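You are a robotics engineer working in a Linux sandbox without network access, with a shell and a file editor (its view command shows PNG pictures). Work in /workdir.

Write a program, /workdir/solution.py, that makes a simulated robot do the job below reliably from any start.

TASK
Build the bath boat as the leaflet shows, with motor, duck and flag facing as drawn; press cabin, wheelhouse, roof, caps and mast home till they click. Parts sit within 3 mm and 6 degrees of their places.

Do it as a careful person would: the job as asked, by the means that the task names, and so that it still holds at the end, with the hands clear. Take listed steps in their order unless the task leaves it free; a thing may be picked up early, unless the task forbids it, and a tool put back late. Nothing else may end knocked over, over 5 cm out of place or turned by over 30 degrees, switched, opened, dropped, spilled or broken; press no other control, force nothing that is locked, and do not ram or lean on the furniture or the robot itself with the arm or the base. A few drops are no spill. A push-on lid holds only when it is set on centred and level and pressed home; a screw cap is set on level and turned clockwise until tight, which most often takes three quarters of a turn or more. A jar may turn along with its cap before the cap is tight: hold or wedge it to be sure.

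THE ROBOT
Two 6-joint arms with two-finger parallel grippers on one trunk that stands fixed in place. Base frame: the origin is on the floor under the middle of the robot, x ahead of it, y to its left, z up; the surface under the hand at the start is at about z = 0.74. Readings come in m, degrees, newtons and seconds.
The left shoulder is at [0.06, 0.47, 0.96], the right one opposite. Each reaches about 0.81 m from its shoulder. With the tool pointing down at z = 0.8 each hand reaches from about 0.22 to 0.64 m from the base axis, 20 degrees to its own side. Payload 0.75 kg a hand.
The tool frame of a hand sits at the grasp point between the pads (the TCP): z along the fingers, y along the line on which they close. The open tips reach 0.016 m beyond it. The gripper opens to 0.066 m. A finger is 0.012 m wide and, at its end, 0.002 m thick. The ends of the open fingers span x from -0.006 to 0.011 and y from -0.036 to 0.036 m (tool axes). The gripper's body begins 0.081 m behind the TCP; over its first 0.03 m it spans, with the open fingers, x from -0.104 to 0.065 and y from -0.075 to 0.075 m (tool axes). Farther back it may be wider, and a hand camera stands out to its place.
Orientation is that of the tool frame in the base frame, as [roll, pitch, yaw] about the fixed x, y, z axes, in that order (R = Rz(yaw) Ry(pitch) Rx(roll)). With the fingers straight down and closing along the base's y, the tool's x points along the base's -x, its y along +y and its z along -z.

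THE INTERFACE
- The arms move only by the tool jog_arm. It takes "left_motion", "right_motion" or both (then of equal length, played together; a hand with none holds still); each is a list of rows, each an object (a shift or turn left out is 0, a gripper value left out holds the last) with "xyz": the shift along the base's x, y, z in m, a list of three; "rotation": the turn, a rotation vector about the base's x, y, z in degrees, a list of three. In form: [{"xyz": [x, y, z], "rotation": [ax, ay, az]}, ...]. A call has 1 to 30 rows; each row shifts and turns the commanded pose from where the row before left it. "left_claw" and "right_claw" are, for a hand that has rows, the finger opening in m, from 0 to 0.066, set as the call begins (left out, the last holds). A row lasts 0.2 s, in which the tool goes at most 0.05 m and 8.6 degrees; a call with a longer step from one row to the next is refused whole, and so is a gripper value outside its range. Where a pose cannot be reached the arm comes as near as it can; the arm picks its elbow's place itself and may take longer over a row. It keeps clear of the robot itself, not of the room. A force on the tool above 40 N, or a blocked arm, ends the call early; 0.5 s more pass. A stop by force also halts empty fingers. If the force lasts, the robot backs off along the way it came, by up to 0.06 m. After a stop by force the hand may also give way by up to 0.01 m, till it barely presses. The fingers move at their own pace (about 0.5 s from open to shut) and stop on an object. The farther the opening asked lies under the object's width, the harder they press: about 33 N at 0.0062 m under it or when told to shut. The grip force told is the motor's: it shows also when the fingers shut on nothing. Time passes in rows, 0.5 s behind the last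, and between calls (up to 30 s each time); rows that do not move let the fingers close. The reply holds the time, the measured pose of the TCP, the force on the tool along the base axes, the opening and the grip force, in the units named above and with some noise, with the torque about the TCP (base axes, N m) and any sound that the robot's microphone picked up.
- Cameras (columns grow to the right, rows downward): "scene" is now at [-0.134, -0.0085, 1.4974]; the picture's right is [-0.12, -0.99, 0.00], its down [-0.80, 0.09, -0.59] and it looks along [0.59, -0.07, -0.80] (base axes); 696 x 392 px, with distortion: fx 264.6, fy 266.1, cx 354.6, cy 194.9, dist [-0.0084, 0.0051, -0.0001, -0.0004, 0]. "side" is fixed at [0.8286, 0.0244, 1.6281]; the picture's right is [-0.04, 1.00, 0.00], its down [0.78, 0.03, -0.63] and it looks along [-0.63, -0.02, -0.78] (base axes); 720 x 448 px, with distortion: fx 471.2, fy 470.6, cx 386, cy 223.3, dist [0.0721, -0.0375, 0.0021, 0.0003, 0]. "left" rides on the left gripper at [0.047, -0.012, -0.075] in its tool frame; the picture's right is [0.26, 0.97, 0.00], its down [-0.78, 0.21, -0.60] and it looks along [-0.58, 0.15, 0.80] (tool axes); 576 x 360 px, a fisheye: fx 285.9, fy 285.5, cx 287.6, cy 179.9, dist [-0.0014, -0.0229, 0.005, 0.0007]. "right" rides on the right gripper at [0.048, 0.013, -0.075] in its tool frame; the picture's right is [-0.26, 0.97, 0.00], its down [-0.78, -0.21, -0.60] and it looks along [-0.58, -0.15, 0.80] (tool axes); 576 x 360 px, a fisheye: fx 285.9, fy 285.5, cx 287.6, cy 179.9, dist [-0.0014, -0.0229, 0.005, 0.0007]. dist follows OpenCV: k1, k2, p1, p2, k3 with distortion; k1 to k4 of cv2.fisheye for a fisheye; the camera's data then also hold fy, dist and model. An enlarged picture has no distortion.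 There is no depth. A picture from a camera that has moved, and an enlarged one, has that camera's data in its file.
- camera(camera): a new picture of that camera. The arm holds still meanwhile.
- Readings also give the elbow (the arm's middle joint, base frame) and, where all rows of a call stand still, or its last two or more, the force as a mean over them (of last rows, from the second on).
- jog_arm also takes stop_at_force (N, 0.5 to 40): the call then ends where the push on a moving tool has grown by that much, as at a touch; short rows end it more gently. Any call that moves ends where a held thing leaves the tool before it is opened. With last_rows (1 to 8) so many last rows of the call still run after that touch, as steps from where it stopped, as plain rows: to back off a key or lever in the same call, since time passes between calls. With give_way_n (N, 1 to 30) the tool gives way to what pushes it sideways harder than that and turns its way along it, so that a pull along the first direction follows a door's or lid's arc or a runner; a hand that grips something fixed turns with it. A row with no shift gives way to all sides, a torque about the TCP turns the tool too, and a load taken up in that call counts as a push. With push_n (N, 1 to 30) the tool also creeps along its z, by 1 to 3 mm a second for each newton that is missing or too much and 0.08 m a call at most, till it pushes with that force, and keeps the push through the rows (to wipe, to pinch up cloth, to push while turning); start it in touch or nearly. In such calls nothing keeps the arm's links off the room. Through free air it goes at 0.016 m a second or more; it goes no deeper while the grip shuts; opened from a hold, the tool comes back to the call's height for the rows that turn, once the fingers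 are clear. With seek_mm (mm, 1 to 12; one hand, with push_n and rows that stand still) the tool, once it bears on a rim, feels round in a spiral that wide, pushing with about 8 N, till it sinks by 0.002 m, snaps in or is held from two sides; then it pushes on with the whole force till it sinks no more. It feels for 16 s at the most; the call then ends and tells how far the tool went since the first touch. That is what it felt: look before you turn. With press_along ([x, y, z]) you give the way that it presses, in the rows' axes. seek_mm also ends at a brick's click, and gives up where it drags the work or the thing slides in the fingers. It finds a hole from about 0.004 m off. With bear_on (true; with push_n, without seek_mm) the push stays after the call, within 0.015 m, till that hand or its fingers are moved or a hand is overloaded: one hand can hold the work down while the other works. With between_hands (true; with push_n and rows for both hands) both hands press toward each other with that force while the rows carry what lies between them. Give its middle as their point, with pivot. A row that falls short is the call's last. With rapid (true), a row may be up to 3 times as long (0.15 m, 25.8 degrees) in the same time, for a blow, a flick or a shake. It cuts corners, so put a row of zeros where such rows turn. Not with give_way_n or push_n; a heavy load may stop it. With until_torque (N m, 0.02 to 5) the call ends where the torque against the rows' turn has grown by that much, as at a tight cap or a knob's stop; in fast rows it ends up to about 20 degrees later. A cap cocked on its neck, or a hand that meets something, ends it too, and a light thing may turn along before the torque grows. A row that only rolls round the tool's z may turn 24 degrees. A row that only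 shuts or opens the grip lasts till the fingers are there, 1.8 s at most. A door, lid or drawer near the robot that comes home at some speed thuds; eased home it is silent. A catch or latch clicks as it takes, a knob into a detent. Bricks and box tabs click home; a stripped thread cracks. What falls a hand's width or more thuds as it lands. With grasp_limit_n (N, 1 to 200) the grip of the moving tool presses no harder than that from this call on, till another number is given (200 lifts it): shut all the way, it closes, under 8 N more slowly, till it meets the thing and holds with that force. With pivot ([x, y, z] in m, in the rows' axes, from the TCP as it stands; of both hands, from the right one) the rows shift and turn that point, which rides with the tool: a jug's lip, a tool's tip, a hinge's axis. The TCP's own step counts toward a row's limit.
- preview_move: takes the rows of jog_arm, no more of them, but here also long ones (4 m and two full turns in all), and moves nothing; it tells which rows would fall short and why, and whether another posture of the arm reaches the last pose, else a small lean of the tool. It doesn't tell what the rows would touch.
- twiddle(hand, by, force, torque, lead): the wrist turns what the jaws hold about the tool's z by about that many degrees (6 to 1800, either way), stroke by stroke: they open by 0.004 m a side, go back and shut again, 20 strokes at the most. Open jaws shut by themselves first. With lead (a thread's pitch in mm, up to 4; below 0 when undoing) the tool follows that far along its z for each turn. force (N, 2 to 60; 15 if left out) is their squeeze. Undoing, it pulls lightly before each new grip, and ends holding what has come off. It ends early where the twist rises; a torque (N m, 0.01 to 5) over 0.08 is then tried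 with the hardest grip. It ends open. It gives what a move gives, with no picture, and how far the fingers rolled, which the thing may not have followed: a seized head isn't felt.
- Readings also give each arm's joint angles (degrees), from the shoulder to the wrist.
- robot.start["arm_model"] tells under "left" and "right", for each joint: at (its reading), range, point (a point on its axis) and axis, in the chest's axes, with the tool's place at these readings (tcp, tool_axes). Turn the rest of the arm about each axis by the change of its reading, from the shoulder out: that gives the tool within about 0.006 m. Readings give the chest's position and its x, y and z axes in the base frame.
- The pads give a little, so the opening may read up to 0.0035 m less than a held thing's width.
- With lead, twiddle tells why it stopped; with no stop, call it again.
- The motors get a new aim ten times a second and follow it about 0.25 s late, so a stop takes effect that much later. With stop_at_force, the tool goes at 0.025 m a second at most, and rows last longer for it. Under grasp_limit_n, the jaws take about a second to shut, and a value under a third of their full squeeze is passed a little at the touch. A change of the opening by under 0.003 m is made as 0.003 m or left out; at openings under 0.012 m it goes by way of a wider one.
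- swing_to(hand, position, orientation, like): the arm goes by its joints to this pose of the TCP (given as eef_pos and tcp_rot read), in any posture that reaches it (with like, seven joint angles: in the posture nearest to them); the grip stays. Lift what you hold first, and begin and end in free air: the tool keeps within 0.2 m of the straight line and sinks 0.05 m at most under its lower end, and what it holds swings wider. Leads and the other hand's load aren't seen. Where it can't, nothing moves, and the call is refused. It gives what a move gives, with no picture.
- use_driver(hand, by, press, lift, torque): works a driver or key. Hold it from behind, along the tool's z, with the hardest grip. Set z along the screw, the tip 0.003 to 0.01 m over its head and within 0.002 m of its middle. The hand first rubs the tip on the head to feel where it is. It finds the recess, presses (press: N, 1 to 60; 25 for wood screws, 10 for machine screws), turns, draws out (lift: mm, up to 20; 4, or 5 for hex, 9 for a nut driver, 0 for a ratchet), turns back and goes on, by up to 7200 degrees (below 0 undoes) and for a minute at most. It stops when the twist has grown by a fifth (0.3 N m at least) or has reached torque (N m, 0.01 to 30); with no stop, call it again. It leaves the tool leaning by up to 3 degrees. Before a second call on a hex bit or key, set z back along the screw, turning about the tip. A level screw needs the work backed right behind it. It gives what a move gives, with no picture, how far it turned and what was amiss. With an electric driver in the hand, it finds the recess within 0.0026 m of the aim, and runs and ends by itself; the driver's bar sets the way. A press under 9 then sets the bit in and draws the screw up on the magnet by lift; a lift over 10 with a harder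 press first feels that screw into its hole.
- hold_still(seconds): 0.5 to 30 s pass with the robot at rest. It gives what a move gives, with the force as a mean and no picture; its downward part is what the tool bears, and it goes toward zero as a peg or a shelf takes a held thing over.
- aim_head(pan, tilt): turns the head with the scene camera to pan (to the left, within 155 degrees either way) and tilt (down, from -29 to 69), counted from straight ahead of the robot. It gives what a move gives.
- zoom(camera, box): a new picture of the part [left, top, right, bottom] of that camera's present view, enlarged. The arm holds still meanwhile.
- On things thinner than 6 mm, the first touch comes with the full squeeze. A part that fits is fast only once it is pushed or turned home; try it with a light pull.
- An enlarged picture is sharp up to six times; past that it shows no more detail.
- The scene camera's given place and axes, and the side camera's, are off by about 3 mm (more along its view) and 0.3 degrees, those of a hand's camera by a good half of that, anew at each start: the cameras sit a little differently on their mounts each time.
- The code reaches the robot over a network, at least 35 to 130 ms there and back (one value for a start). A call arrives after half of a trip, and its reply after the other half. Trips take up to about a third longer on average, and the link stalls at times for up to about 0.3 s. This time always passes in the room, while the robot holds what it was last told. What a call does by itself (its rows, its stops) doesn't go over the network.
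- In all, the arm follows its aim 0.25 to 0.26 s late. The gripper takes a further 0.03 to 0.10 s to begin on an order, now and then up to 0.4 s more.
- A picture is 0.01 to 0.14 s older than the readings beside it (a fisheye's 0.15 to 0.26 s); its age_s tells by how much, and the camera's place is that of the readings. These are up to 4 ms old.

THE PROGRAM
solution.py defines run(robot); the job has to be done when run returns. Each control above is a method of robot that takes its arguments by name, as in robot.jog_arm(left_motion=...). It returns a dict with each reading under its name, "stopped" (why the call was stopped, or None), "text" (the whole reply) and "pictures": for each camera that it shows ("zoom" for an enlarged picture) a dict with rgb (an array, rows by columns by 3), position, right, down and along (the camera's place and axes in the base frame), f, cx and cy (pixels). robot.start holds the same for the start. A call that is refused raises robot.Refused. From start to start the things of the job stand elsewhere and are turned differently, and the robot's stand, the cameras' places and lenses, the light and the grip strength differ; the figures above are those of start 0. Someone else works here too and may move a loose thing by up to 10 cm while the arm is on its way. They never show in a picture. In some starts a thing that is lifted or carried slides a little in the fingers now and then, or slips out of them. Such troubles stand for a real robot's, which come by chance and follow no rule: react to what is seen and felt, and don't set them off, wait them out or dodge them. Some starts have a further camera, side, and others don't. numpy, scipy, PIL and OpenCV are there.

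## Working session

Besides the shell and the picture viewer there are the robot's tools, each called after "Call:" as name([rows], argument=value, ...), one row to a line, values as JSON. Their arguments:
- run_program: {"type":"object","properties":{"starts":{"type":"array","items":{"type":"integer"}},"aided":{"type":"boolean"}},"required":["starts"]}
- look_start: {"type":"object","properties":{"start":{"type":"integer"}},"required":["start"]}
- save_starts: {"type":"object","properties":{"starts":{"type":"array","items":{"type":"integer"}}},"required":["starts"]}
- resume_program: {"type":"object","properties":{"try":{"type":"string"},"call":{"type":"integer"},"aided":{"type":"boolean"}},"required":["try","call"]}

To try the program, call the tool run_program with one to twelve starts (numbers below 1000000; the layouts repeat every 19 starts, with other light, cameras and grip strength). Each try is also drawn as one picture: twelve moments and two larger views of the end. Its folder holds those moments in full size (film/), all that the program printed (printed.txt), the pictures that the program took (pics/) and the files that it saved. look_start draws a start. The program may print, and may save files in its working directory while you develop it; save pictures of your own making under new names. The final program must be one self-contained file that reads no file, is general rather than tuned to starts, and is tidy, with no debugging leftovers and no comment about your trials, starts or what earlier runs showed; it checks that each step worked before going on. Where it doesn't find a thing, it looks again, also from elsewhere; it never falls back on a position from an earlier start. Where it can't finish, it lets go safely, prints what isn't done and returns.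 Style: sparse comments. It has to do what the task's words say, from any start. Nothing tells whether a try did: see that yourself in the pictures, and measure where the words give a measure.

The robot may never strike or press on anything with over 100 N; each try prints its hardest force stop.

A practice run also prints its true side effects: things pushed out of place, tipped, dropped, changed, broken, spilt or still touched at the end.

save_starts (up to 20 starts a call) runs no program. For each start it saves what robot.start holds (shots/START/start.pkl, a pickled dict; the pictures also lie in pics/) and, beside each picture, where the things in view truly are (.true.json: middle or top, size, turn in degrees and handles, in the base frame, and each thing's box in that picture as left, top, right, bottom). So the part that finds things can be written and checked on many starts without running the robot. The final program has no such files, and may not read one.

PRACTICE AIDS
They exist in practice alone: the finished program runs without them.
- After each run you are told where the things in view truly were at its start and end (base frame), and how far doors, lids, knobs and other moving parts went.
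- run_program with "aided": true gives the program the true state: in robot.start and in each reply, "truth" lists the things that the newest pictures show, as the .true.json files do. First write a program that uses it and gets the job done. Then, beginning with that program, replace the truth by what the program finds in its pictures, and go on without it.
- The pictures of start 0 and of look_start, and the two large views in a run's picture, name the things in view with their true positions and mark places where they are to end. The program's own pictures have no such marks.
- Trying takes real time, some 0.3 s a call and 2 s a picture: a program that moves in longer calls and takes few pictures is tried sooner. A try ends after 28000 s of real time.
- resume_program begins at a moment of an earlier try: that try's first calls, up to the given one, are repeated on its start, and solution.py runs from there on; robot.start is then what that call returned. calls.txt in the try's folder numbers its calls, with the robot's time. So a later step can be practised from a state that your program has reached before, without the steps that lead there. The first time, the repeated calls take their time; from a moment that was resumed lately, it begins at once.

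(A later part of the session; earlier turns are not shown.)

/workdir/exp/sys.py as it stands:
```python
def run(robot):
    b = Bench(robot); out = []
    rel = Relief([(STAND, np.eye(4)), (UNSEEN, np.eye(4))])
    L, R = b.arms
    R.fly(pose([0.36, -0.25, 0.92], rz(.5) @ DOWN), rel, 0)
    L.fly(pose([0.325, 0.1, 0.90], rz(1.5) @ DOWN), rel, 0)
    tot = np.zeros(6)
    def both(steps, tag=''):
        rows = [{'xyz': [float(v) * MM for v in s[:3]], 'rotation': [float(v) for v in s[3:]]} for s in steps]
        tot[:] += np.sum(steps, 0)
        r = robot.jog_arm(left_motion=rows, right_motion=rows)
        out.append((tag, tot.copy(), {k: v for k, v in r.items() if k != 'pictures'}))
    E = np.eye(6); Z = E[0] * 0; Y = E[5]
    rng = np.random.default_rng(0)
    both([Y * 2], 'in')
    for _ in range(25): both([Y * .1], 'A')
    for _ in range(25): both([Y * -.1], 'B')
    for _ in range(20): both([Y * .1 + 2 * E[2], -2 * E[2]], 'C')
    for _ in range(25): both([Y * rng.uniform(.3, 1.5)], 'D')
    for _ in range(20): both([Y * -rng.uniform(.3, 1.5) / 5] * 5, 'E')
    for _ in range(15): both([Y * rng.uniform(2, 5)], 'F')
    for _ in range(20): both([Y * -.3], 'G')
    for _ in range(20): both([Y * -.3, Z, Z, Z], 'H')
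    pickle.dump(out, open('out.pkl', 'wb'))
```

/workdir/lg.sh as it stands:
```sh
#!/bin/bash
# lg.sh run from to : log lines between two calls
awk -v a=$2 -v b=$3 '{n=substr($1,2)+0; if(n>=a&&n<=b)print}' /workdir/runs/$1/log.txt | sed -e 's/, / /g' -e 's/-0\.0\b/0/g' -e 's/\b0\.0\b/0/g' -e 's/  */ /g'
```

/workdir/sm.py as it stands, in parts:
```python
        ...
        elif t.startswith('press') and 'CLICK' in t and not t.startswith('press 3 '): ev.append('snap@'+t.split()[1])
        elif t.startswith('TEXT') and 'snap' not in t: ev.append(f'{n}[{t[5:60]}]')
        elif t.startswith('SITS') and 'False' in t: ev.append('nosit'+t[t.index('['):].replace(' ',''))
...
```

```bash
cd /workdir; sed -i "s/elif t.startswith('TEXT') and 'snap' not in t:/elif t.startswith('TEXT') and 'snap' not in t and not t.startswith('TEXT None'):/" sm.py; python sm.py 017_start0 017_start3 017_start7 017_start12; grep -h "TEXT" runs/017_start*/log.txt | sed -e 's/^\[[0-9]*\] *//' | sed -e 's/[0-9.]\+/N/g' | sort | uniq -c | sort -rn | cut -c1-300 | head -20
```

```text
== 017_start0
start @0+100: 84!hull does not go in
0 motor @100+47: Fl0.8(0->0) ~~
1 ballast @147+40: Fl0.8(1->0)
2 paddle wheel @187+65: Sl4.6(42->20) Fl0.3(4->0)
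3 cabin @252+246: Sl5.8(30->60) Fl0.0(0->0) ~~~~~336!cabin does not go in Fl1.5(1->1) ~~~~~~peck ~~~393!cabin does not go in Sl2.6(2->1) Fl0.1(0->0) ~~~~~~~469[stopped in row 5 (left hand): the force on the tool pas] 469!stopped in row 5 (left hand): forc Fl0.1(0->0) snap@26
4 deck @498+75: Sl4.2(10->10) Fl1.1(0->0) ~~
5 duck @573+22: Fl0.9(0->0) 593!duck has slid in fingers 593!no way to take duck to its place 593!duck  595!out of reach File "solution.py", line 2398, in run try: _run(Proxy(robot)) ~~~~^^^^^^^^^^^^^^ File "solution.py", line 2253, in run builder.finish() ~~~~~~~~~~~~~~^^ File "solution.py", line 2244, in finish self.park(arm) ~~~~~~~~~^^^^^ File "solution.py", line 1664, in park arm.fly(goal, self.relief() if self.boards else Reli
== 017_start3
start @0+111: 79!hull has slid in fingers 95!hull does not go in
0 motor @111+70: Sl5.8(50->40) Sl5.9(50->40) Fl0.8(0->0)
1 ballast @181+41: Fl0.8(1->0)
2 paddle wheel @222+43: Fl0.3(0->0) Fl0.3(0->0)
3 cabin @265+107: Sl7.1(0->0) Sl4.6(40->50) Fl0.0(0->0) snap@26
4 deck @372+42: Fl1.4(0->0)
5 duck @414+130: Fl0.8(0->0) Fl0.8(0->0) ~~nosit[-1.5,0.8,3.3][0.6,-1.4,61.8] Fl1.1(1->1) 524!duck is not where it was Fl1.1(1->1) 528!duck is not where it was Fl1.1(1->1) 532!duck is not where it was Fl1.1(1->1) 536!duck is not where it was Fl1.1(1->1) 540!duck is not where it was Fl1.1(1->1) 544!duck is not where it was 544!duck 
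6 wheelhouse @544+61: Fl6.0(60->20) ~~~~~snap@21
7 roof @605+42: Fr1.8(3->0) snap@21
8 funnel @647+43: Fr0.6(10->10) ~
9 funnel @690+50: Fr0.3(0->1) ~~
10 cap @740+42: Fr1.0(1->0) ~snap@21
11 cap @782+46: Fr0.8(0->0) ~snap@16
12 life ring @828+46: Fr2.6(0->1) ~~~872!life ring does not go in 872!no way to take life ring to its pl 872!life ring 
== 017_start7
start @0+84: 
0 motor @84+107: Sl8.7(0->0) Sl5.4(40->50) Fl0.8(0->0)
1 ballast @191+61: Fl0.8(1->0) ~~~~
2 paddle wheel @252+37: Fl0.3(7->0)
3 cabin @289+94: Fl0.1(0->0) ~~Fl0.0(0->0) 358!cabin has slid in fingers Fl0.0(0->0) snap@21
4 deck @383+84: Sl4.2(10->10) Sl4.2(10->10) Fl1.1(0->0) ~~~
5 duck @467+60: Fl0.9(0->1) 471!duck is not where it was Fl1.1(0->1) Fl1.0(0->1) ~
6 wheelhouse @527+88: Sl7.4(40->50) Fl2.3(0->1) ~~snap@21
7 roof @615+51: Fr2.6(10->10) ~~snap@16
8 funnel @666+52: Fr0.4(0->0) ~
9 funnel @718+51: Fr0.3(0->1) ~~~~
10 cap @769+39: Fr1.0(0->0) snap@21
11 cap @808+348: Sl13.1(17->17) 864!cap is not where it was 914!hull is not in sight 1156!no way to take cap to its place 1156!cap 
12 life ring @1156+149: 1208!life ring is not in sight Fr1.1(0->0) ~~~
13 mast @1305+333: Sr8.7(11->10) Sr5.3(41->50) Fr0.0(1->0) 1379!mast is not where it was 1429!hull is not in sight Fr0.0(1->0) 1482!mast is not where it was 1533!hull is not in sight Fr0.0(1->0) 1636!mast is not where it was 1636!mast 
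== 017_start12
start @0+103: 88!hull does not go in
0 motor @103+42: Fl1.1(21->0) ~~
1 ballast @145+63: Fl0.8(0->0) ~
2 paddle wheel @208+93: Fl0.3(4->0) 231!boat has moved Sl2.8(1->1) Fl0.3(3->0)
3 cabin @301+44: Fl0.1(0->0) ~~snap@21
4 deck @345+47: Fl1.7(0->0) ~~~
5 duck @392+38: Fl1.0(0->0)
6 wheelhouse @430+74: Sl9.2(54->40) Fl2.3(0->0) ~~snap@21
7 roof @504+42: Fr2.7(10->11) snap@26
8 funnel @546+44: Fr0.5(1->0) Fr0.5(0->0) ~
9 funnel @590+51: Fr0.3(0->0) ~~~~~
10 cap @641+41: Fr0.9(0->0) snap@21
11 cap @682+73: Fl2.5(20->20) 701!cap is not where it was 755!no way to take cap to its place 755!cap 
12 life ring @755+0: 755!no way to take life ring to its pl 755!life ring 
13 mast @755+259: Sr5.7(40->51) 772!boat has moved 805!hull is not in sight Sr4.1(2->49) 879!boat has moved 912!hull is not in sight 1012!mast 
    106 TEXT None ['stops so far: N, the hardest at N N']
     13 TEXT None ['heard: snap']
      1 TEXT stopped in row N (left hand): the force on the tool passed its limit at N N (the readings are from after the stop); the commanded pose is now the measured one ['stops so far: N, the hardest at N N', 'stopped in row N (left hand): the force on the tool passed its limit at N N (the readin
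      1 TEXT None ['left hand out of reach, approached as far as the arm can: row N (row N: the arm is stretched; short by N m and N degrees)', 'stops so far: N, the hardest at N N']
      1 TEXT None ['heard: snap, pop']
      1 TEXT None ['heard: snap', 'stops so far: N, the hardest at N N']
```

View /workdir/runs/017_start7/film.png

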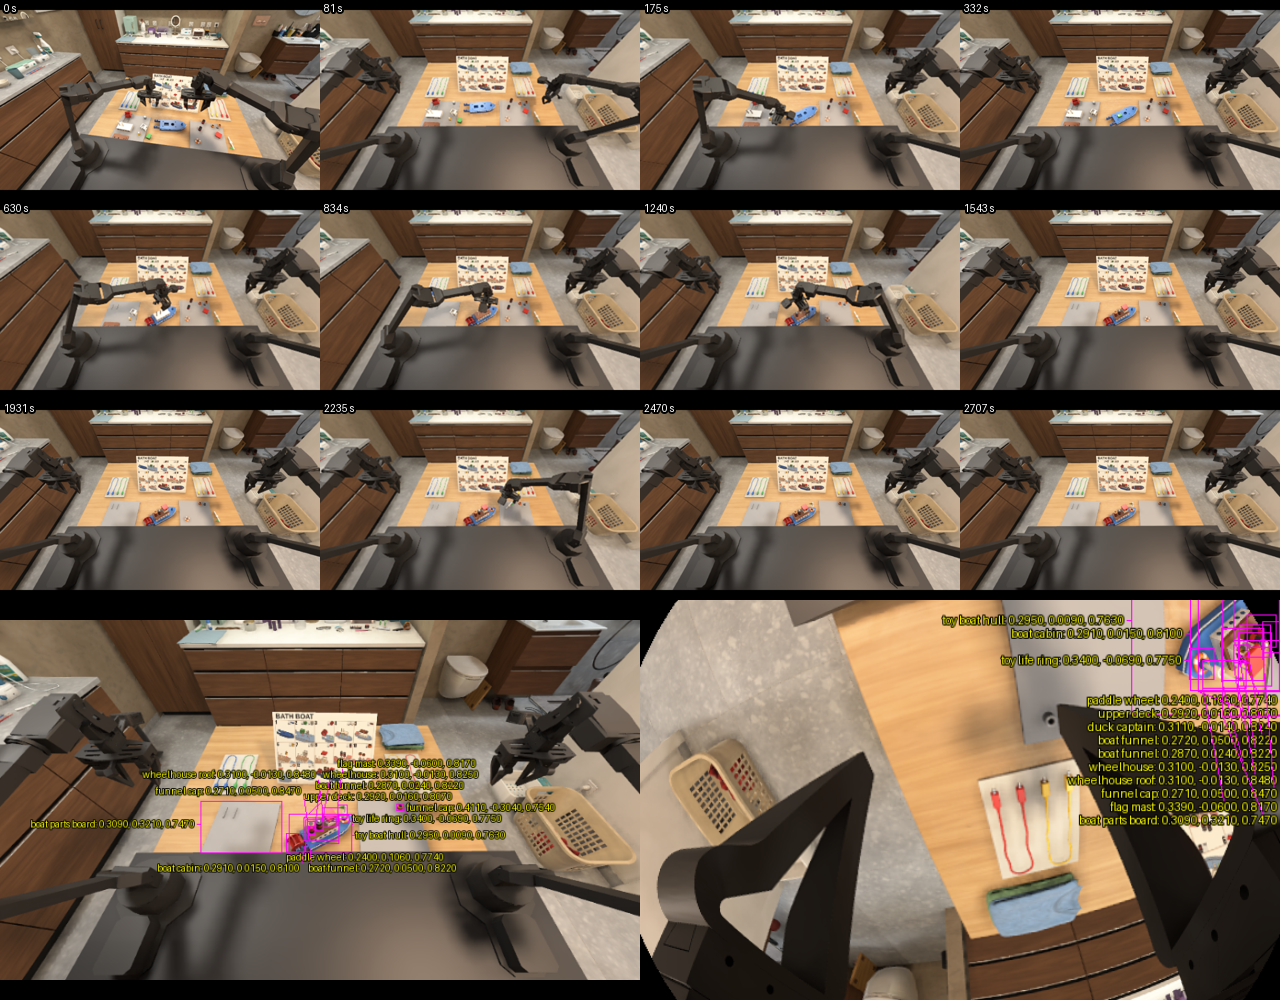

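```bash
cd /workdir; grep -n "cap\|life ring" runs/017_start7/log.txt | grep -v "fit .* ok" | cut -c1-170 | head -50; echo; ./lg.sh 017_start7 808 870 | grep -v " go \|miss" | cut -c1-200 | head -70
```

```text
11:[14]   search cap True [0.41, -0.301, 0.754] tilt 0
12:[14]   search cap True [0.422, -0.355, 0.754] tilt 2
13:[14]   search life ring True [0.268, -0.178, 0.753] tilt 0
366:[166]     fit life ring    BAD e0.02 p-3.4 n300 m0 [0.1, -0.2, 0.3] [0.0, 0.0, 0.1]
368:[166]     fit life ring    BAD e0.02 p-3.2 n300 m4 [-1.6, 5.9, -3.8] [-3.6, 0.2, 1.9]
369:[166]     find_again life ring False
435:[203]   search life ring False [0.27, -0.181, 0.753] tilt 0
1060:[483]   search life ring False [0.27, -0.182, 0.753] tilt 0
1401:[620]     fit cap          BAD e0.39 p-0.4 n300 m1 [0.1, -0.3, -0.3] [0.3, -0.6, -0.0]
1403:[620]     fit cap          BAD e0.39 p-0.4 n300 m0 [0.6, 0.2, -0.9] [0.7, -1.3, 0.0]
1404:[620]     find_again cap False
1521:[678]   search cap False [0.411, -0.306, 0.755] tilt 0
1522:[678]   search life ring False [0.271, -0.182, 0.753] tilt 0
1737:[769] STEP 10 cap call 769
1738:[769] PLAN cap right final True cost 1.0 lean 0->0 w24 goal [0.275, 0.053, 0.841]  t 0
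1739:[769] PICK cap
1743:[772]   LOOK 116 r ['cap']
1745:[773]     = cap at [0.4233, -0.3604, 0.7546] yaw -5.3 tilt 0.3 sd [0.3, 0.3, 0.6] [0.4, 0.4, 0.3] true [0.423, -0.358, 0.754] 18.0 0
1751:[776]   LOOK 117 r ['cap']
1753:[777]     = cap at [0.4233, -0.3604, 0.7546] yaw -5.3 tilt 0.3 sd [0.2, 0.3, 0.6] [0.4, 0.4, 0.3] true [0.423, -0.358, 0.754] 18.0 0
1767:[784] PUT cap
1770:[786]   LOOK 118 r ['cap', 'hull', 'cabin']
1774:[787]     = cap at [0.2764, 0.0564, 0.8845] yaw -0.9 tilt 1.0 sd [0.3, 0.3, 0.6] [0.7, 0.7, 0.3] true [0.276, 0.057, 0.885] 22.0 1
1780:[789]   LOOK 119 r ['cap', 'hull', 'cabin']
1784:[790]     = cap at [0.2738, 0.0506, 0.8657] yaw -0.8 tilt 2.1 sd [0.3, 0.3, 0.6] [0.6, 0.7, 0.3] true [0.273, 0.051, 0.866] 22.0 2
1790:[792]   LOOK 120 r ['cap', 'hull', 'cabin']
1794:[793]     = cap at [0.2735, 0.0498, 0.8559] yaw -1.0 tilt 2.1 sd [0.2, 0.3, 0.6] [0.6, 0.7, 0.3] true [0.273, 0.05, 0.856] 22.0 2
1823:[807]   LOOK 121 r ['cap', 'hull', 'cabin']
1827:[808]     = cap at [0.2729, 0.0498, 0.8474] yaw -0.0 tilt 0.3 sd [0.3, 0.3, 0.6] [0.7, 0.7, 0.2] true [0.272, 0.05, 0.847] 22.0 0
1828:[808] SITS cap True [0.7, -0.3, 0.4] [0.4, 0.3, 0.0]
1829:[808] STEP 11 cap call 808
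1832:[820]   search cap False [0.411, -0.306, 0.755] tilt 0
1833:[820]   search life ring False [0.271, -0.181, 0.753] tilt 0
1839:[824]   search cap False [0.411, -0.306, 0.755] tilt 0
1840:[824]   search life ring False [0.271, -0.181, 0.753] tilt 0
1845:[828]   search cap False [0.411, -0.306, 0.755] tilt 0
1846:[828]   search life ring False [0.271, -0.181, 0.753] tilt 0
1850:[831]   search cap False [0.411, -0.306, 0.755] tilt 0
1851:[831]   search life ring False [0.271, -0.181, 0.753] tilt 0
1856:[835]   search cap False [0.411, -0.306, 0.755] tilt 0
1857:[835]   search life ring False [0.271, -0.181, 0.753] tilt 0
1862:[838]   search cap False [0.411, -0.306, 0.755] tilt 0
1863:[838]   search life ring False [0.271, -0.181, 0.753] tilt 0
1871:[844]   search cap False [0.411, -0.306, 0.755] tilt 0
1872:[844]   search life ring False [0.271, -0.181, 0.753] tilt 0
1878:[848]   search cap False [0.411, -0.306, 0.755] tilt 0
1879:[848]   search life ring False [0.271, -0.181, 0.753] tilt 0
1885:[852]   search cap False [0.411, -0.306, 0.755] tilt 0
1886:[852]   search life ring False [0.271, -0.181, 0.753] tilt 0
1892:[856]   search cap False [0.411, -0.306, 0.755] tilt 0

[808] fit hull ok e0.34 p1.6 n300 m1 [-0.2 0 0.3] [-0.1 -0.1 0.2]
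[808] fit cap ok e0.60 p2.1 n300 m8 [0.5 -1.6 0.5] [0.7 -0.2 0]
[808] = hull at [0.2973 0.008 0.7629] yaw -59.7 tilt 0.2 sd [0.3 0.3 0.4] [0.1 0.1 0.2] true [0.296 0.009 0.763] -60.0 0
[808] = cap at [0.2729 0.0498 0.8474] yaw 0 tilt 0.3 sd [0.3 0.3 0.6] [0.7 0.7 0.2] true [0.272 0.05 0.847] 22.0 0
[808] SITS cap True [0.7 -0.3 0.4] [0.4 0.3 0]
[808] STEP 11 cap call 808
[820] search cap False [0.411 -0.306 0.755] tilt 0
[820] search life ring False [0.271 -0.181 0.753] tilt 0
[823] l grip 66.0 -> 65.9 F [1 -2 4] 0.1
[823] LOOK 122 l []
[824] fit hull ok e0.34 p1.6 n300 m1 [-0.3 0.5 1.0] [-0.1 -0.1 0]
[824] search cap False [0.411 -0.306 0.755] tilt 0
[824] search life ring False [0.271 -0.181 0.753] tilt 0
[827] l grip 66.0 -> 65.9 F [2 -1 4] 0.1
[827] LOOK 123 l []
[828] search cap False [0.411 -0.306 0.755] tilt 0
[828] search life ring False [0.271 -0.181 0.753] tilt 0
[830] l grip 66.0 -> 65.9 F [10 0 -1] 0
[830] LOOK 124 l []
[831] search cap False [0.411 -0.306 0.755] tilt 0
[831] search life ring False [0.271 -0.181 0.753] tilt 0
[834] l grip 66.0 -> 65.9 F [-8 3 0] 0.1
[834] LOOK 125 l []
[835] search cap False [0.411 -0.306 0.755] tilt 0
[835] search life ring False [0.271 -0.181 0.753] tilt 0
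[837] l grip 66.0 -> 65.9 F [-3 8 -1] 0
[837] LOOK 126 l []
[838] fit hull BAD e0.28 p1.0 n76 m4 [-0.2 -0.1 2.5] [-0.1 0 -0.3]
[838] search cap False [0.411 -0.306 0.755] tilt 0
[838] search life ring False [0.271 -0.181 0.753] tilt 0
[843] r grip 66.0 -> 65.8 F [0 2 4] 0.1
[843] LOOK 127 r []
[844] fit hull ok e0.43 p1.4 n300 m2 [1.3 -0.4 -0.1] [0.1 0 -0.2]
[844] search cap False [0.411 -0.306 0.755] tilt 0
[844] search life ring False [0.271 -0.181 0.753] tilt 0
[847] r grip 66.0 -> 65.8 F [3 2 2] 0.1
[847] LOOK 128 r []
[848] fit hull ok e0.46 p1.2 n300 m1 [0.8 -0.6 0.3] [0 0 0]
[848] search cap False [0.411 -0.306 0.755] tilt 0
[848] search life ring False [0.271 -0.181 0.753] tilt 0
[851] r grip 66.0 -> 65.8 F [9 2 -2] 0
[851] LOOK 129 r []
[852] fit mast ok e0.76 p1.9 n300 m1 [1.0 0.7 0.2] [-0.1 -0.1 0.1]
[852] search cap False [0.411 -0.306 0.755] tilt 0
[852] search life ring False [0.271 -0.181 0.753] tilt 0
[855] r grip 66.0 -> 65.8 F [-5 -4 0] 0.1
[855] LOOK 130 r []
[856] fit mast ok e0.53 p1.8 n300 m1 [-0.2 0.8 -0.6] [0 0 0]
[856] search cap False [0.411 -0.306 0.755] tilt 0
[856] search life ring False [0.271 -0.181 0.753] tilt 0
[858] r grip 66.0 -> 65.8 F [-3 -8 -1] 0.1
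[858] LOOK 131 r []
[859] fit hull ok e0.62 p1.7 n62 m1 [0.4 -0.2 -1.2] [0 0 0]
[859] search cap False [0.411 -0.306 0.755] tilt 0
[859] search life ring False [0.271 -0.181 0.753] tilt 0
[859] PLAN cap left final False cost 13.1 lean 17->17 w24 goal [0.374 0.217 0.76] t 0
[859] PICK cap
[863] LOOK 132 l ['cap']
[864] fit hull BAD e0.24 p0.7 n121 m7 [-0.2 0.2 -0.2] [-0.2 0.4 -0.3]
[864] fit cap BAD e0.02 p-2.8 n300 m12 [14.3 11.0 0] [0 -0.2 -0.2]
[864] fit hull BAD e0.23 p0.6 n109 m2 [-0.9 -0.1 0.3] [-0.4 0.4 -0.6]
[864] find_again hull False
[864] fit cap BAD e0.01 p-2.1 n300 m6 [2.4 -16.4 1.9] [-0.3 -0.8 0.3]
[864] find_again cap False
[864] TROUBLE the cap is not where it was
```

```bash
cd /workdir; grep -n "cap\|life ring" runs/017_start12/log.txt | grep -v "fit .* ok" | cut -c1-170 | head -50; echo; ./lg.sh 017_start12 682 760 | grep -v " go \|miss" | cut -c1-200 | head -70
```

```text
11:[18]   search cap True [0.276, -0.219, 0.754] tilt 0
12:[18]   search cap True [0.34, -0.407, 0.754] tilt 0
13:[18]   search life ring True [0.276, -0.302, 0.753] tilt 0
275:[128]     fit cap          BAD e0.00 p-2.9 n240 m0 [-0.0, -0.1, -0.0] [-0.0, -0.0, -0.0]
277:[128]     fit cap          BAD e0.01 p-2.9 n237 m1 [3.8, 0.1, -0.1] [-0.1, -0.7, 0.0]
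278:[128]     find_again cap False
324:[161]   search cap False [0.281, -0.219, 0.754] tilt 0
493:[247]   search cap False [0.281, -0.219, 0.754] tilt 0
1431:[641] STEP 10 cap call 641
1432:[641] PLAN cap right final True cost 0.9 lean 0->0 w24 goal [0.273, 0.037, 0.841]  t 0
1433:[641] PICK cap
1437:[644]   LOOK 94 r ['cap']
1439:[645]     = cap at [0.3465, -0.4054, 0.7546] yaw -5.4 tilt 0.3 sd [0.3, 0.3, 0.5] [0.4, 0.4, 0.3] true [0.346, -0.404, 0.754] 176.0 0
1445:[648]   LOOK 95 r ['cap']
1447:[649]     = cap at [0.3465, -0.4054, 0.7546] yaw -5.4 tilt 0.4 sd [0.3, 0.2, 0.5] [0.3, 0.3, 0.3] true [0.346, -0.404, 0.754] 176.0 0
1461:[656] PUT cap
1464:[658]   LOOK 96 r ['cap', 'hull', 'cabin']
1468:[659]     = cap at [0.268, 0.0418, 0.8711] yaw 149.3 tilt 2.4 sd [0.3, 0.2, 0.6] [0.7, 0.7, 0.3] true [0.27, 0.043, 0.87] -30.0 3
1474:[661]   LOOK 97 r ['cap', 'hull', 'cabin']
1478:[662]     = cap at [0.2724, 0.038, 0.8695] yaw 150.4 tilt 0.5 sd [0.3, 0.3, 0.6] [0.7, 0.6, 0.3] true [0.275, 0.039, 0.869] -29.0 0
1484:[664]   LOOK 98 r ['cap', 'hull', 'cabin']
1488:[665]     = cap at [0.2726, 0.0368, 0.8619] yaw 150.7 tilt 0.6 sd [0.3, 0.3, 0.6] [0.7, 0.6, 0.3] true [0.275, 0.038, 0.861] -28.0 0
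1521:[681]   LOOK 99 r ['cap', 'hull', 'cabin']
1525:[682]     = cap at [0.2719, 0.0341, 0.8473] yaw 151.1 tilt 0.5 sd [0.3, 0.3, 0.6] [0.7, 0.7, 0.2] true [0.274, 0.035, 0.847] -28.0 0
1526:[682] SITS cap True [-0.5, -0.2, 0.1] [0.3, -0.2, 0.0]
1527:[682] STEP 11 cap call 682
1530:[698]   search cap True [0.33, 0.039, 0.747] tilt 0
1531:[698] PLAN cap left final True cost 2.5 lean 20->20 w24 goal [0.28, 0.005, 0.841]  t 0
1532:[698] PICK cap
1535:[700]   LOOK 100 l ['cap']
1536:[701]     fit cap          BAD e0.01 p-1.6 n300 m7 [-3.8, -12.7, 0.1] [-0.0, -0.0, -0.0]
1538:[701]     fit cap          BAD e0.01 p-2.0 n300 m3 [-3.8, -10.0, -0.4] [0.6, -0.6, -0.0]
1539:[701]     find_again cap False
1540:[701] TROUBLE the cap is not where it was
1544:[717]   search cap False [0.33, 0.039, 0.747] tilt 0
1550:[721]   search cap True [0.283, -0.021, 0.753] tilt 131
1598:[755] TROUBLE no way to take the cap to its place
1599:[755] TROUBLE no way to take the cap to its place
1600:[755] TROUBLE no way to take the cap to its place
1601:[755] TROUBLE no way to take the cap to its place
1602:[755] TROUBLE no way to take the cap to its place
1603:[755] TROUBLE no way to take the cap to its place
1604:[755] TROUBLE no way to take the cap to its place
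1605:[755] TROUBLE the cap is not in place: no way to take the cap to its place
1606:[755] STEP 12 life ring call 755
1607:[755] TROUBLE no way to take the life ring to its place
1608:[755] TROUBLE no way to take the life ring to its place
1609:[755] TROUBLE no way to take the life ring to its place
1610:[755] TROUBLE no way to take the life ring to its place
1611:[755] TROUBLE no way to take the life ring to its place

[682] fit hull ok e0.46 p2.1 n271 m0 [0 -0.3 0.2] [0 0 0]
[682] fit cap ok e0.55 p2.0 n300 m2 [-0.4 0.8 0.2] [-0.2 -0.4 0]
[682] = hull at [0.2854 -0.013 0.7629] yaw -74.1 tilt 0.2 sd [0.3 0.3 0.4] [0.1 0.1 0.2] true [0.287 -0.011 0.763] -74.0 0
[682] = cap at [0.2719 0.0341 0.8473] yaw 151.1 tilt 0.5 sd [0.3 0.3 0.6] [0.7 0.7 0.2] true [0.274 0.035 0.847] -28.0 0
[682] SITS cap True [-0.5 -0.2 0.1] [0.3 -0.2 0]
[682] STEP 11 cap call 682
[698] search cap True [0.33 0.039 0.747] tilt 0
[698] PLAN cap left final True cost 2.5 lean 20->20 w24 goal [0.28 0.005 0.841] t 0
[698] PICK cap
[700] LOOK 100 l ['cap']
[701] fit cap BAD e0.01 p-1.6 n300 m7 [-3.8 -12.7 0.1] [0 0 0]
[701] find_again hull False
[701] fit cap BAD e0.01 p-2.0 n300 m3 [-3.8 -10.0 -0.4] [0.6 -0.6 0]
[701] find_again cap False
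[701] TROUBLE the cap is not where it was
[717] search hull False [0.284 -0.012 0.763] tilt 0
[717] search cap False [0.33 0.039 0.747] tilt 0
[720] l grip 66.0 -> 66.0 F [2 -2 4] 0.1
[720] LOOK 101 l []
[721] search hull False [0.284 -0.012 0.763] tilt 0
[721] search cap True [0.283 -0.021 0.753] tilt 131
[723] l grip 66.0 -> 66.0 F [-7 2 1] 0
[723] LOOK 102 l []
[724] search hull False [0.284 -0.012 0.763] tilt 0
[727] l grip 66.0 -> 66.0 F [11 1 -2] 0
[727] LOOK 103 l []
[728] search hull False [0.284 -0.012 0.763] tilt 0
[730] l grip 66.0 -> 66.0 F [10 -4 -2] 0.1
[730] LOOK 104 l []
[731] search hull False [0.284 -0.012 0.763] tilt 0
[734] l grip 66.0 -> 66.0 F [-3 5 1] 0
[734] LOOK 105 l []
[735] search hull False [0.284 -0.012 0.763] tilt 0
[740] r grip 66.0 -> 66.0 F [1 3 4] 0
[740] LOOK 106 r []
[741] search hull False [0.284 -0.012 0.763] tilt 0
[744] r grip 66.0 -> 66.0 F [-12 -5 -1] 0
[744] LOOK 107 r []
[745] fit mast ok e0.69 p1.7 n300 m1 [-1.1 1.1 -1.0] [0 0.1 0]
[745] search hull False [0.284 -0.012 0.763] tilt 0
[747] r grip 66.0 -> 66.0 F [10 1 0] 0
[747] LOOK 108 r []
[748] fit life ring ok e0.53 p1.6 n300 m6 [1.2 -3.6 4.7] [0.3 -0.3 0]
[748] search hull False [0.284 -0.012 0.763] tilt 0
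[751] r grip 66.0 -> 66.0 F [-7 -4 -1] 0.1
[751] LOOK 109 r []
[752] fit life ring ok e0.59 p1.8 n300 m5 [-0.1 1.4 4.5] [-0.3 -0.1 0]
[752] search hull False [0.284 -0.012 0.763] tilt 0
[754] r grip 66.0 -> 66.0 F [-5 -8 -1] 0.1
[754] LOOK 110 r []
[755] fit life ring ok e0.42 p1.5 n271 m1 [-1.0 1.0 0.9] [-0.3 -0.1 -0.1]
[755] search hull False [0.284 -0.012 0.763] tilt 0
[755] TROUBLE no way to take the cap to its place
[755] TROUBLE no way to take the cap to its place
[755] TROUBLE no way to take the cap to its place
[755] TROUBLE no way to take the cap to its place
[755] TROUBLE no way to take the cap to its place
[755] TROUBLE no way to take the cap to its place
[755] TROUBLE no way to take the cap to its place
[755] TROUBLE the cap is not in place: no way to take the cap to its place
[755] STEP 12 life ring call 755
[755] TROUBLE no way to take the life ring to its place
[755] TROUBLE no way to take the life ring to its place
[755] TROUBLE no way to take the life ring to its place
[755] TROUBLE no way to take the life ring to its place
[755] TROUBLE no way to take the life ring to its place
[755] TROUBLE no way to take the life ring to its place
[755] TROUBLE no way to take the life ring to its place
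[755] TROUBLE no way to take the life ring to its place
[755] TROUBLE the life ring is not in place: no way to take the life ring to its place
```

```bash
cd /workdir; grep -n "LOOK" runs/017_start12/log.txt | grep "\[127\]"; grep -n "LOOK" runs/017_start7/log.txt | grep "\[165\]\|\[619\]\|\[863\]"; cat mont.py; ls runs/017_start12/over* runs/017_start7/over*
```

```text
273:[127]   LOOK 22 l ['motor', 'hull', 'hull']
364:[165]   LOOK 28 l ['motor', 'hull', 'hull']
1398:[619]   LOOK 97 r ['roof']
1906:[863]   LOOK 132 l ['cap']
import sys
from PIL import Image
def mont(files,out,cols=2,scale=1.0):
    ims=[Image.open(f).convert('RGB') if isinstance(f,str) else Image.fromarray(f) for f in files]
    ims=[i.resize((int(i.width*scale),int(i.height*scale)),Image.LANCZOS) if scale!=1 else i for i in ims]
    w=max(i.width for i in ims);h=max(i.height for i in ims)
    rows=(len(ims)+cols-1)//cols
    M=Image.new('RGB',(w*cols,h*rows))
    for k,i in enumerate(ims): M.paste(i,((k%cols)*w,(k//cols)*h))
    M.save(out)
if __name__=='__main__':
    mont(sys.argv[4:],sys.argv[1],int(sys.argv[2]),float(sys.argv[3]))
runs/017_start12/over0018.jpg
runs/017_start12/over0161.jpg
runs/017_start12/over0247.jpg
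runs/017_start12/over0698.jpg
runs/017_start12/over0717.jpg
runs/017_start12/over0788.jpg
runs/017_start12/over0821.jpg
runs/017_start12/over0855.jpg
runs/017_start12/over0895.jpg
runs/017_start12/over0928.jpg
runs/017_start12/over0962.jpg
runs/017_start12/over0995.jpg
runs/017_start7/over0014.jpg
runs/017_start7/over0203.jpg
runs/017_start7/over0483.jpg
runs/017_start7/over0678.jpg
runs/017_start7/over0820.jpg
runs/017_start7/over0876.jpg
runs/017_start7/over0926.jpg
runs/017_start7/over0974.jpg
runs/017_start7/over1024.jpg
runs/017_start7/over1072.jpg
runs/017_start7/over1120.jpg
runs/017_start7/over1168.jpg
runs/017_start7/over1220.jpg
runs/017_start7/over1391.jpg
runs/017_start7/over1441.jpg
runs/017_start7/over1494.jpg
runs/017_start7/over1545.jpg
runs/017_start7/over1595.jpg
```

```bash
cd /workdir; python mont.py /tmp/m.png 2 0.75 runs/017_start12/look022.jpg runs/017_start7/look028.jpg runs/017_start7/look097.jpg runs/017_start7/look132.jpg; python -c "
from PIL import Image; print(Image.open('/tmp/m.png').size, Image.open('runs/017_start12/over0698.jpg').size)"
```

```text
(1296, 1296) (2616, 792)
```

View /tmp/m.png

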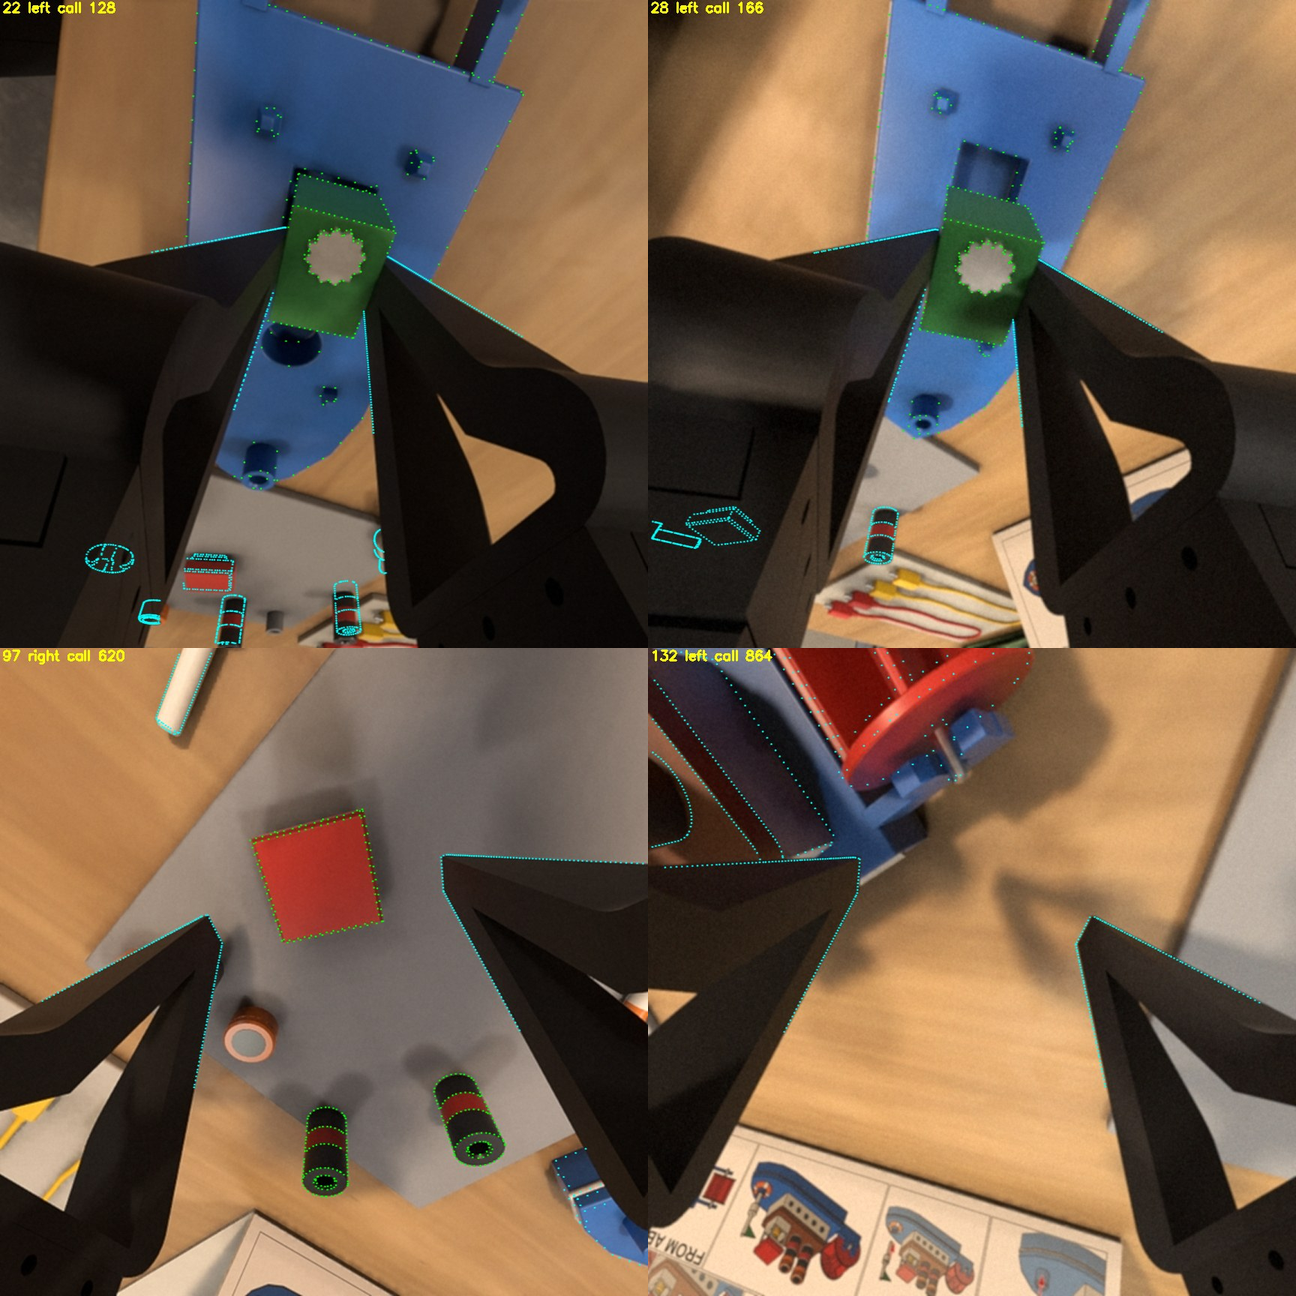

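```bash
cd /workdir; cat src/c_colour.py | cut -c1-200; ./lg.sh 017_start0 573 596 | cut -c1-170 | grep -v "stops so far" | head -60
```

```text
# ---------------------------------------------------------------- colours

# Red, green, blue in plain light; log gloss; spread of brightness; share in deep shade.
PAINTS = {
    BLUE: (59, 101, 161, -3.6, 0.45, 0.4), GREEN: (68, 129, 61, -4.1, 0.45, 0.35),
    RED: (155, 37, 24, -4.2, 0.5, 0.5), WHITE: (202, 183, 160, -3.6, 0.5, 0.3),
    BROWN: (124, 77, 53, -4.8, 0.45, 0.2), YELLOW: (177, 127, 9, -4.3, 0.45, 0.5),
    ORANGE: (191, 96, 20, -4.0, 0.42, 0.5), BLACK: (46, 41, 37, -5.0, 0.8, 0.25),
    STEEL: (125, 115, 105, -3.6, 0.9, 0.15), NAVY: (38, 57, 73, -4.8, 0.45, 0.3),
    WOOD: (168, 122, 78, -5.5, 0.45, 0.12), GREY: (126, 116, 106, -3.9, 0.42, 0.12),
    HAND: (34, 29, 24, -6.5, 0.65, 0.45)}
BINS = 48
PAINT_WEIGHT = 0.15


def exposure_gain(rgb):
    r, g, b = rgb[::7, ::7].reshape(-1, 3).T + 1.0
    wood = (r > 1.1 * g) & (r < 1.6 * g) & (g > 1.3 * b) & (g < 1.9 * b) & (g > 70)
    return float(np.clip(130 / np.percentile(g[wood], 70), 0.55, 1.4)) if wood.mean() > 0.1 else 1.0


def colour_bin(rgb):
    i = (np.sqrt(np.clip(rgb, 0, 255) / 255) * (BINS - 1) + 0.5).astype(np.int32)
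    return (i[..., 0] * BINS + i[..., 1]) * BINS + i[..., 2]


@functools.lru_cache(None)
def colour_odds():
    """For each paint and pixel colour: log odds of that paint against the usual background."""
    chance = np.random.default_rng(1)
    n, u = chance.normal(size=(60000, 6)), chance.random((60000, 3))
    density = []
    for *rgb, gloss, wide, deep in PAINTS.values():
        shade = np.clip(1 - u[:, 0] / deep, 0, 1)
        warm = 0.6 * deep * u[:, 1] ** 3 + 0.4 * shade * u[:, 2] + 0.11 * n[:, 4]
        light = np.exp((wide * n[:, 0] - 3.5 * shade ** 2)[:, None] + 0.055 * n[:, 1:4] + np.outer(warm, [1, 0, -1.15]))
        glare = np.outer(np.exp(np.minimum(gloss + 1.3 * n[:, 5], -0.3)), [1.2, 1, 0.85])
        seen = 255 * np.minimum(((np.array(rgb) / 255) ** 2.2 + glare) * light, 1) ** (1 / 2.2)
        counts = np.bincount(colour_bin(seen), minlength=BINS ** 3).reshape(BINS, BINS, BINS) / len(n)
        density.append((0.9 * gaussian_filter(counts, 0.7) + 0.1 * gaussian_filter(counts, 2.0)).ravel() + 1e-7)
    density = np.array(density)
    density[STEEL] += 0.25 * (density[WOOD] - density[STEEL])
    usual = 0.3 * density[WOOD] + 0.3 * density[GREY] + 0.4 * density.mean(0) + 1e-6
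    odds = np.clip(np.log(density / usual), -4, 2.5)
    return np.vstack([odds, np.zeros(BINS ** 3)]).astype(np.float32)


def colour_agreement(view, line, colours):
    """How well the paints expected on the two sides suit an edge at each place of these lines."""
    bins = colour_bin(view.sample(view.smooth, line))
    odds = colour_odds()
    before, after = bins[:, :-6], bins[:, 6:]
    a, b = colours.T[:, :, None]
    right = odds[a, before] + odds[b, after]
    spill = np.where(a == b, 0, np.maximum(odds[a, after] - odds[b, after], 0)
                     + np.maximum(odds[b, before] - odds[a, before], 0))
    return 0.12 + 0.88 / (1 + np.exp(-1.2 * (np.minimum(right, 1.0) + 2.0 - 1.3 * spill)))
[573] fit hull ok e0.59 p1.0 n87 m4 [-0.1 1.9 0.4] [-0.2 -0.1 0]
[573] fit roof ok e0.61 p2.1 n300 m6 [0.2 -0.7 1.4] [-0.2 0 0]
[573] fit deck ok e0.58 p2.3 n300 m2 [0.5 0.2 0.8] [0.1 0.1 0.1]
[573] = hull at [0.2825 -0.0114 0.7629] yaw -87.4 tilt 0.1 sd [0.3 0.3 0.4] [0.1 0.1 0.2] true [0.283 -0.012 0.763] -87.0 0
[573] = deck at [0.2825 -0.0025 0.8077] yaw -87.7 tilt 0.2 sd [0.2 0.3 0.4] [0.3 0.5 0.2] true [0.284 -0.004 0.807] -87.0 0
[573] SITS deck True [-0.4 0.2 0.4] [0 0 0.1]
[573] STEP 5 duck call 573
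[573] PLAN duck left final True cost 0.9 lean 0->0 w17 goal [0.284 -0.033 0.81] t 0
[573] PICK duck
[574] l go p[0.2856 -0.0097 0.8861] off [1.1 0 -0.4] [0 0.2 -0.3] F [-1 2 -6] w65.9 q [-65 41 61 3 79 22]
[575] l go p[0.4309 0.2993 0.8907] off [-5.3 -0.9 3.8] [-2.3 -2.2 0.2] F [9 -5 -2] w65.9 q [-25 16 102 2 61 -93]
[576] l go p[0.4329 0.2994 0.8087] off [-3.0 -0.5 2.1] [-0.3 -0.5 -0.1] F [3 -1 4] w65.9 q [-26 26 104 3 51 -93]
[576] LOOK 84 l ['duck']
[577] fit duck ok e0.47 p1.5 n300 m1 [0.5 -0.3 1.0] [0.1 -0.1 0.4]
[577] = duck at [0.4322 0.2991 0.7616] yaw 52.4 tilt 0.1 sd [0.2 0.3 0.6] [0.2 0.2 1.4] true [0.43 0.297 0.761] 144.0 0
[578] l go p[0.4341 0.3 0.8012] off [-1.6 0 2.6] [-0.1 -0.1 -0.2] F [-9 4 2] w65.9 q ++-+0-
[578] miss [1.6 0.1 -2.7] [0 -0.1 0.2] 
[579] l grip 26.6 -> 27.1 F [-9 4 2] 0
[580] l go p[0.4357 0.3006 0.7886] off [0.8 0.2 0.1] [-0.1 -0.1 -0.1] F [-3 2 4] w27.1 q -+0+--
[580] miss [-0.9 -0.2 -0.1] [-0.1 -0.4 0.1] 
[580] LOOK 85 l ['duck']
[581] fit duck ok e0.44 p1.5 n300 m0 [-0.1 -0.2 0.3] [0 0 0]
[581] fit duck ok e0.48 p1.6 n300 m0 [0 0 -0.1] [-0.1 0 0.4]
[581] = duck at [0.4313 0.2994 0.7615] yaw 87.5 tilt 0 sd [0.2 0.3 0.5] [0.4 0.4 2.7] true [0.43 0.297 0.761] 144.0 0
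[582] l go p[0.4373 0.2994 0.7817] off [5.3 -1.6 1.4] [-0.4 -1.5 -0.1] F [3 -1 4] w27.1 q -+--0-
[582] miss [-5.8 1.6 -1.2] [-0.2 0.7 0.1] 
[583] l go p[0.4297 0.3007 0.7796] off [-2.2 0.1 -0.5] [0.4 0.4 -0.3] F [-5 2 3] w27.1 q 0+--++
[583] miss [2.3 0 1.0] [-1.0 -1.3 0.5] 
[584] l go p[0.43 0.3012 0.7795] off [-1.8 0.4 -1.0] [0.4 0.2 -0.1] F [-3 1 2] w27.1 q ++--0+
[584] miss [1.9 -0.5 1.1] [-0.9 -1.4 0.1] 
[585] l go p[0.4332 0.3007 0.7719] off [1.9 -0.5 0.3] [-0.3 -0.5 0.2] F [-2 0 3] w27.1 q ++---+
[585] miss [-2.2 0.5 -0.4] [-0.3 -0.8 -0.2] 
[586] l go p[0.431 0.3015 0.7668] off [0.2 0.1 0.1] [0.1 -0.1 0] F [-4 2 3] w27.1 q ++---+
[586] miss [-0.3 -0.1 -0.2] [-0.6 -1.4 -0.2] 
[587] l grip 0 -> 15.8 F [-5 2 4] 32.6
[588] l go p[0.4253 0.3042 0.7677] off [-5.0 2.2 -2.4] [0.3 0.8 -0.1] F [-8 4 1] w15.8 q 0+-++-
[588] miss [4.9 -2.1 4.7] [-0.7 -1.7 0.2] 
[589] l go p[0.4314 0.3025 0.7851] off [1.2 0.4 -1.3] [0.2 0.4 -0.2] F [1 -1 -5] w15.8 q --0++-
[589] miss [-1.2 -0.4 1.3] [-0.2 -0.5 0.2] 
[589] PUT duck
[590] l go p[0.4356 0.3004 0.8832] off [4.2 -2.1 1.0] [0 -0.1 0.3] F [-1 1 -6] w15.8 q [-25 20 97 3 67 -129]
[591] l go p[0.2911 -0.0426 0.8788] off [3.7 -0.1 -3.0] [2.3 0.9 0.7] F [-9 21 -2] w15.8 q [-66 53 40 2 91 5]
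[592] l go p[0.2874 -0.0383 0.858] off [0 4.1 -9.0] [1.0 0.5 -0.3] F [10 -21 -1] w15.8 q [-66 50 49 2 83 6]
[592] LOOK 86 l ['duck' 'hull' 'deck']
[593] fit hull ok e0.62 p2.2 n108 m2 [0 1.0 -0.3] [0.1 -0.1 -0.1]
[593] fit deck ok e0.63 p2.3 n300 m1 [0 -0.4 0] [0 0.1 -0.1]
[593] fit duck ok e0.35 p1.0 n300 m3 [-1.0 0.9 1.4] [-0.7 -1.0 -0.1]
[593] fit duck ok e0.41 p1.1 n300 m0 [0 0 0.1] [0 -0.1 -0.3]
[593] = hull at [0.2825 -0.0112 0.7629] yaw -87.4 tilt 0.1 sd [0.3 0.3 0.4] [0.1 0.1 0.2] true [0.283 -0.012 0.763] -87.0 0
[593] = deck at [0.2825 -0.0025 0.8076] yaw -87.7 tilt 0.3 sd [0.2 0.2 0.4] [0.3 0.4 0.2] true [0.284 -0.004 0.807] -87.0 0
[593] = duck at [0.2857 -0.0363 0.855] yaw -61.1 tilt 0.3 sd [0.3 0.4 0.8] [0.6 0.6 3.5] true [0.288 -0.039 0.853] -33.0 1
[593] in hand [1.9 -0.6 -1.7] [-0.5 -0.3 -26.7]
[593] TROUBLE the duck has slid in the fingers
[593] TROUBLE no way to take the duck to its place
[593] TROUBLE no way to take the duck to its place
[593] TROUBLE no way to take the duck to its place
[593] TROUBLE no way to take the duck to its place
[593] TROUBLE no way to take the duck to its place
[593] TROUBLE no way to take the duck to its place
[593] TROUBLE no way to take the duck to its place
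```

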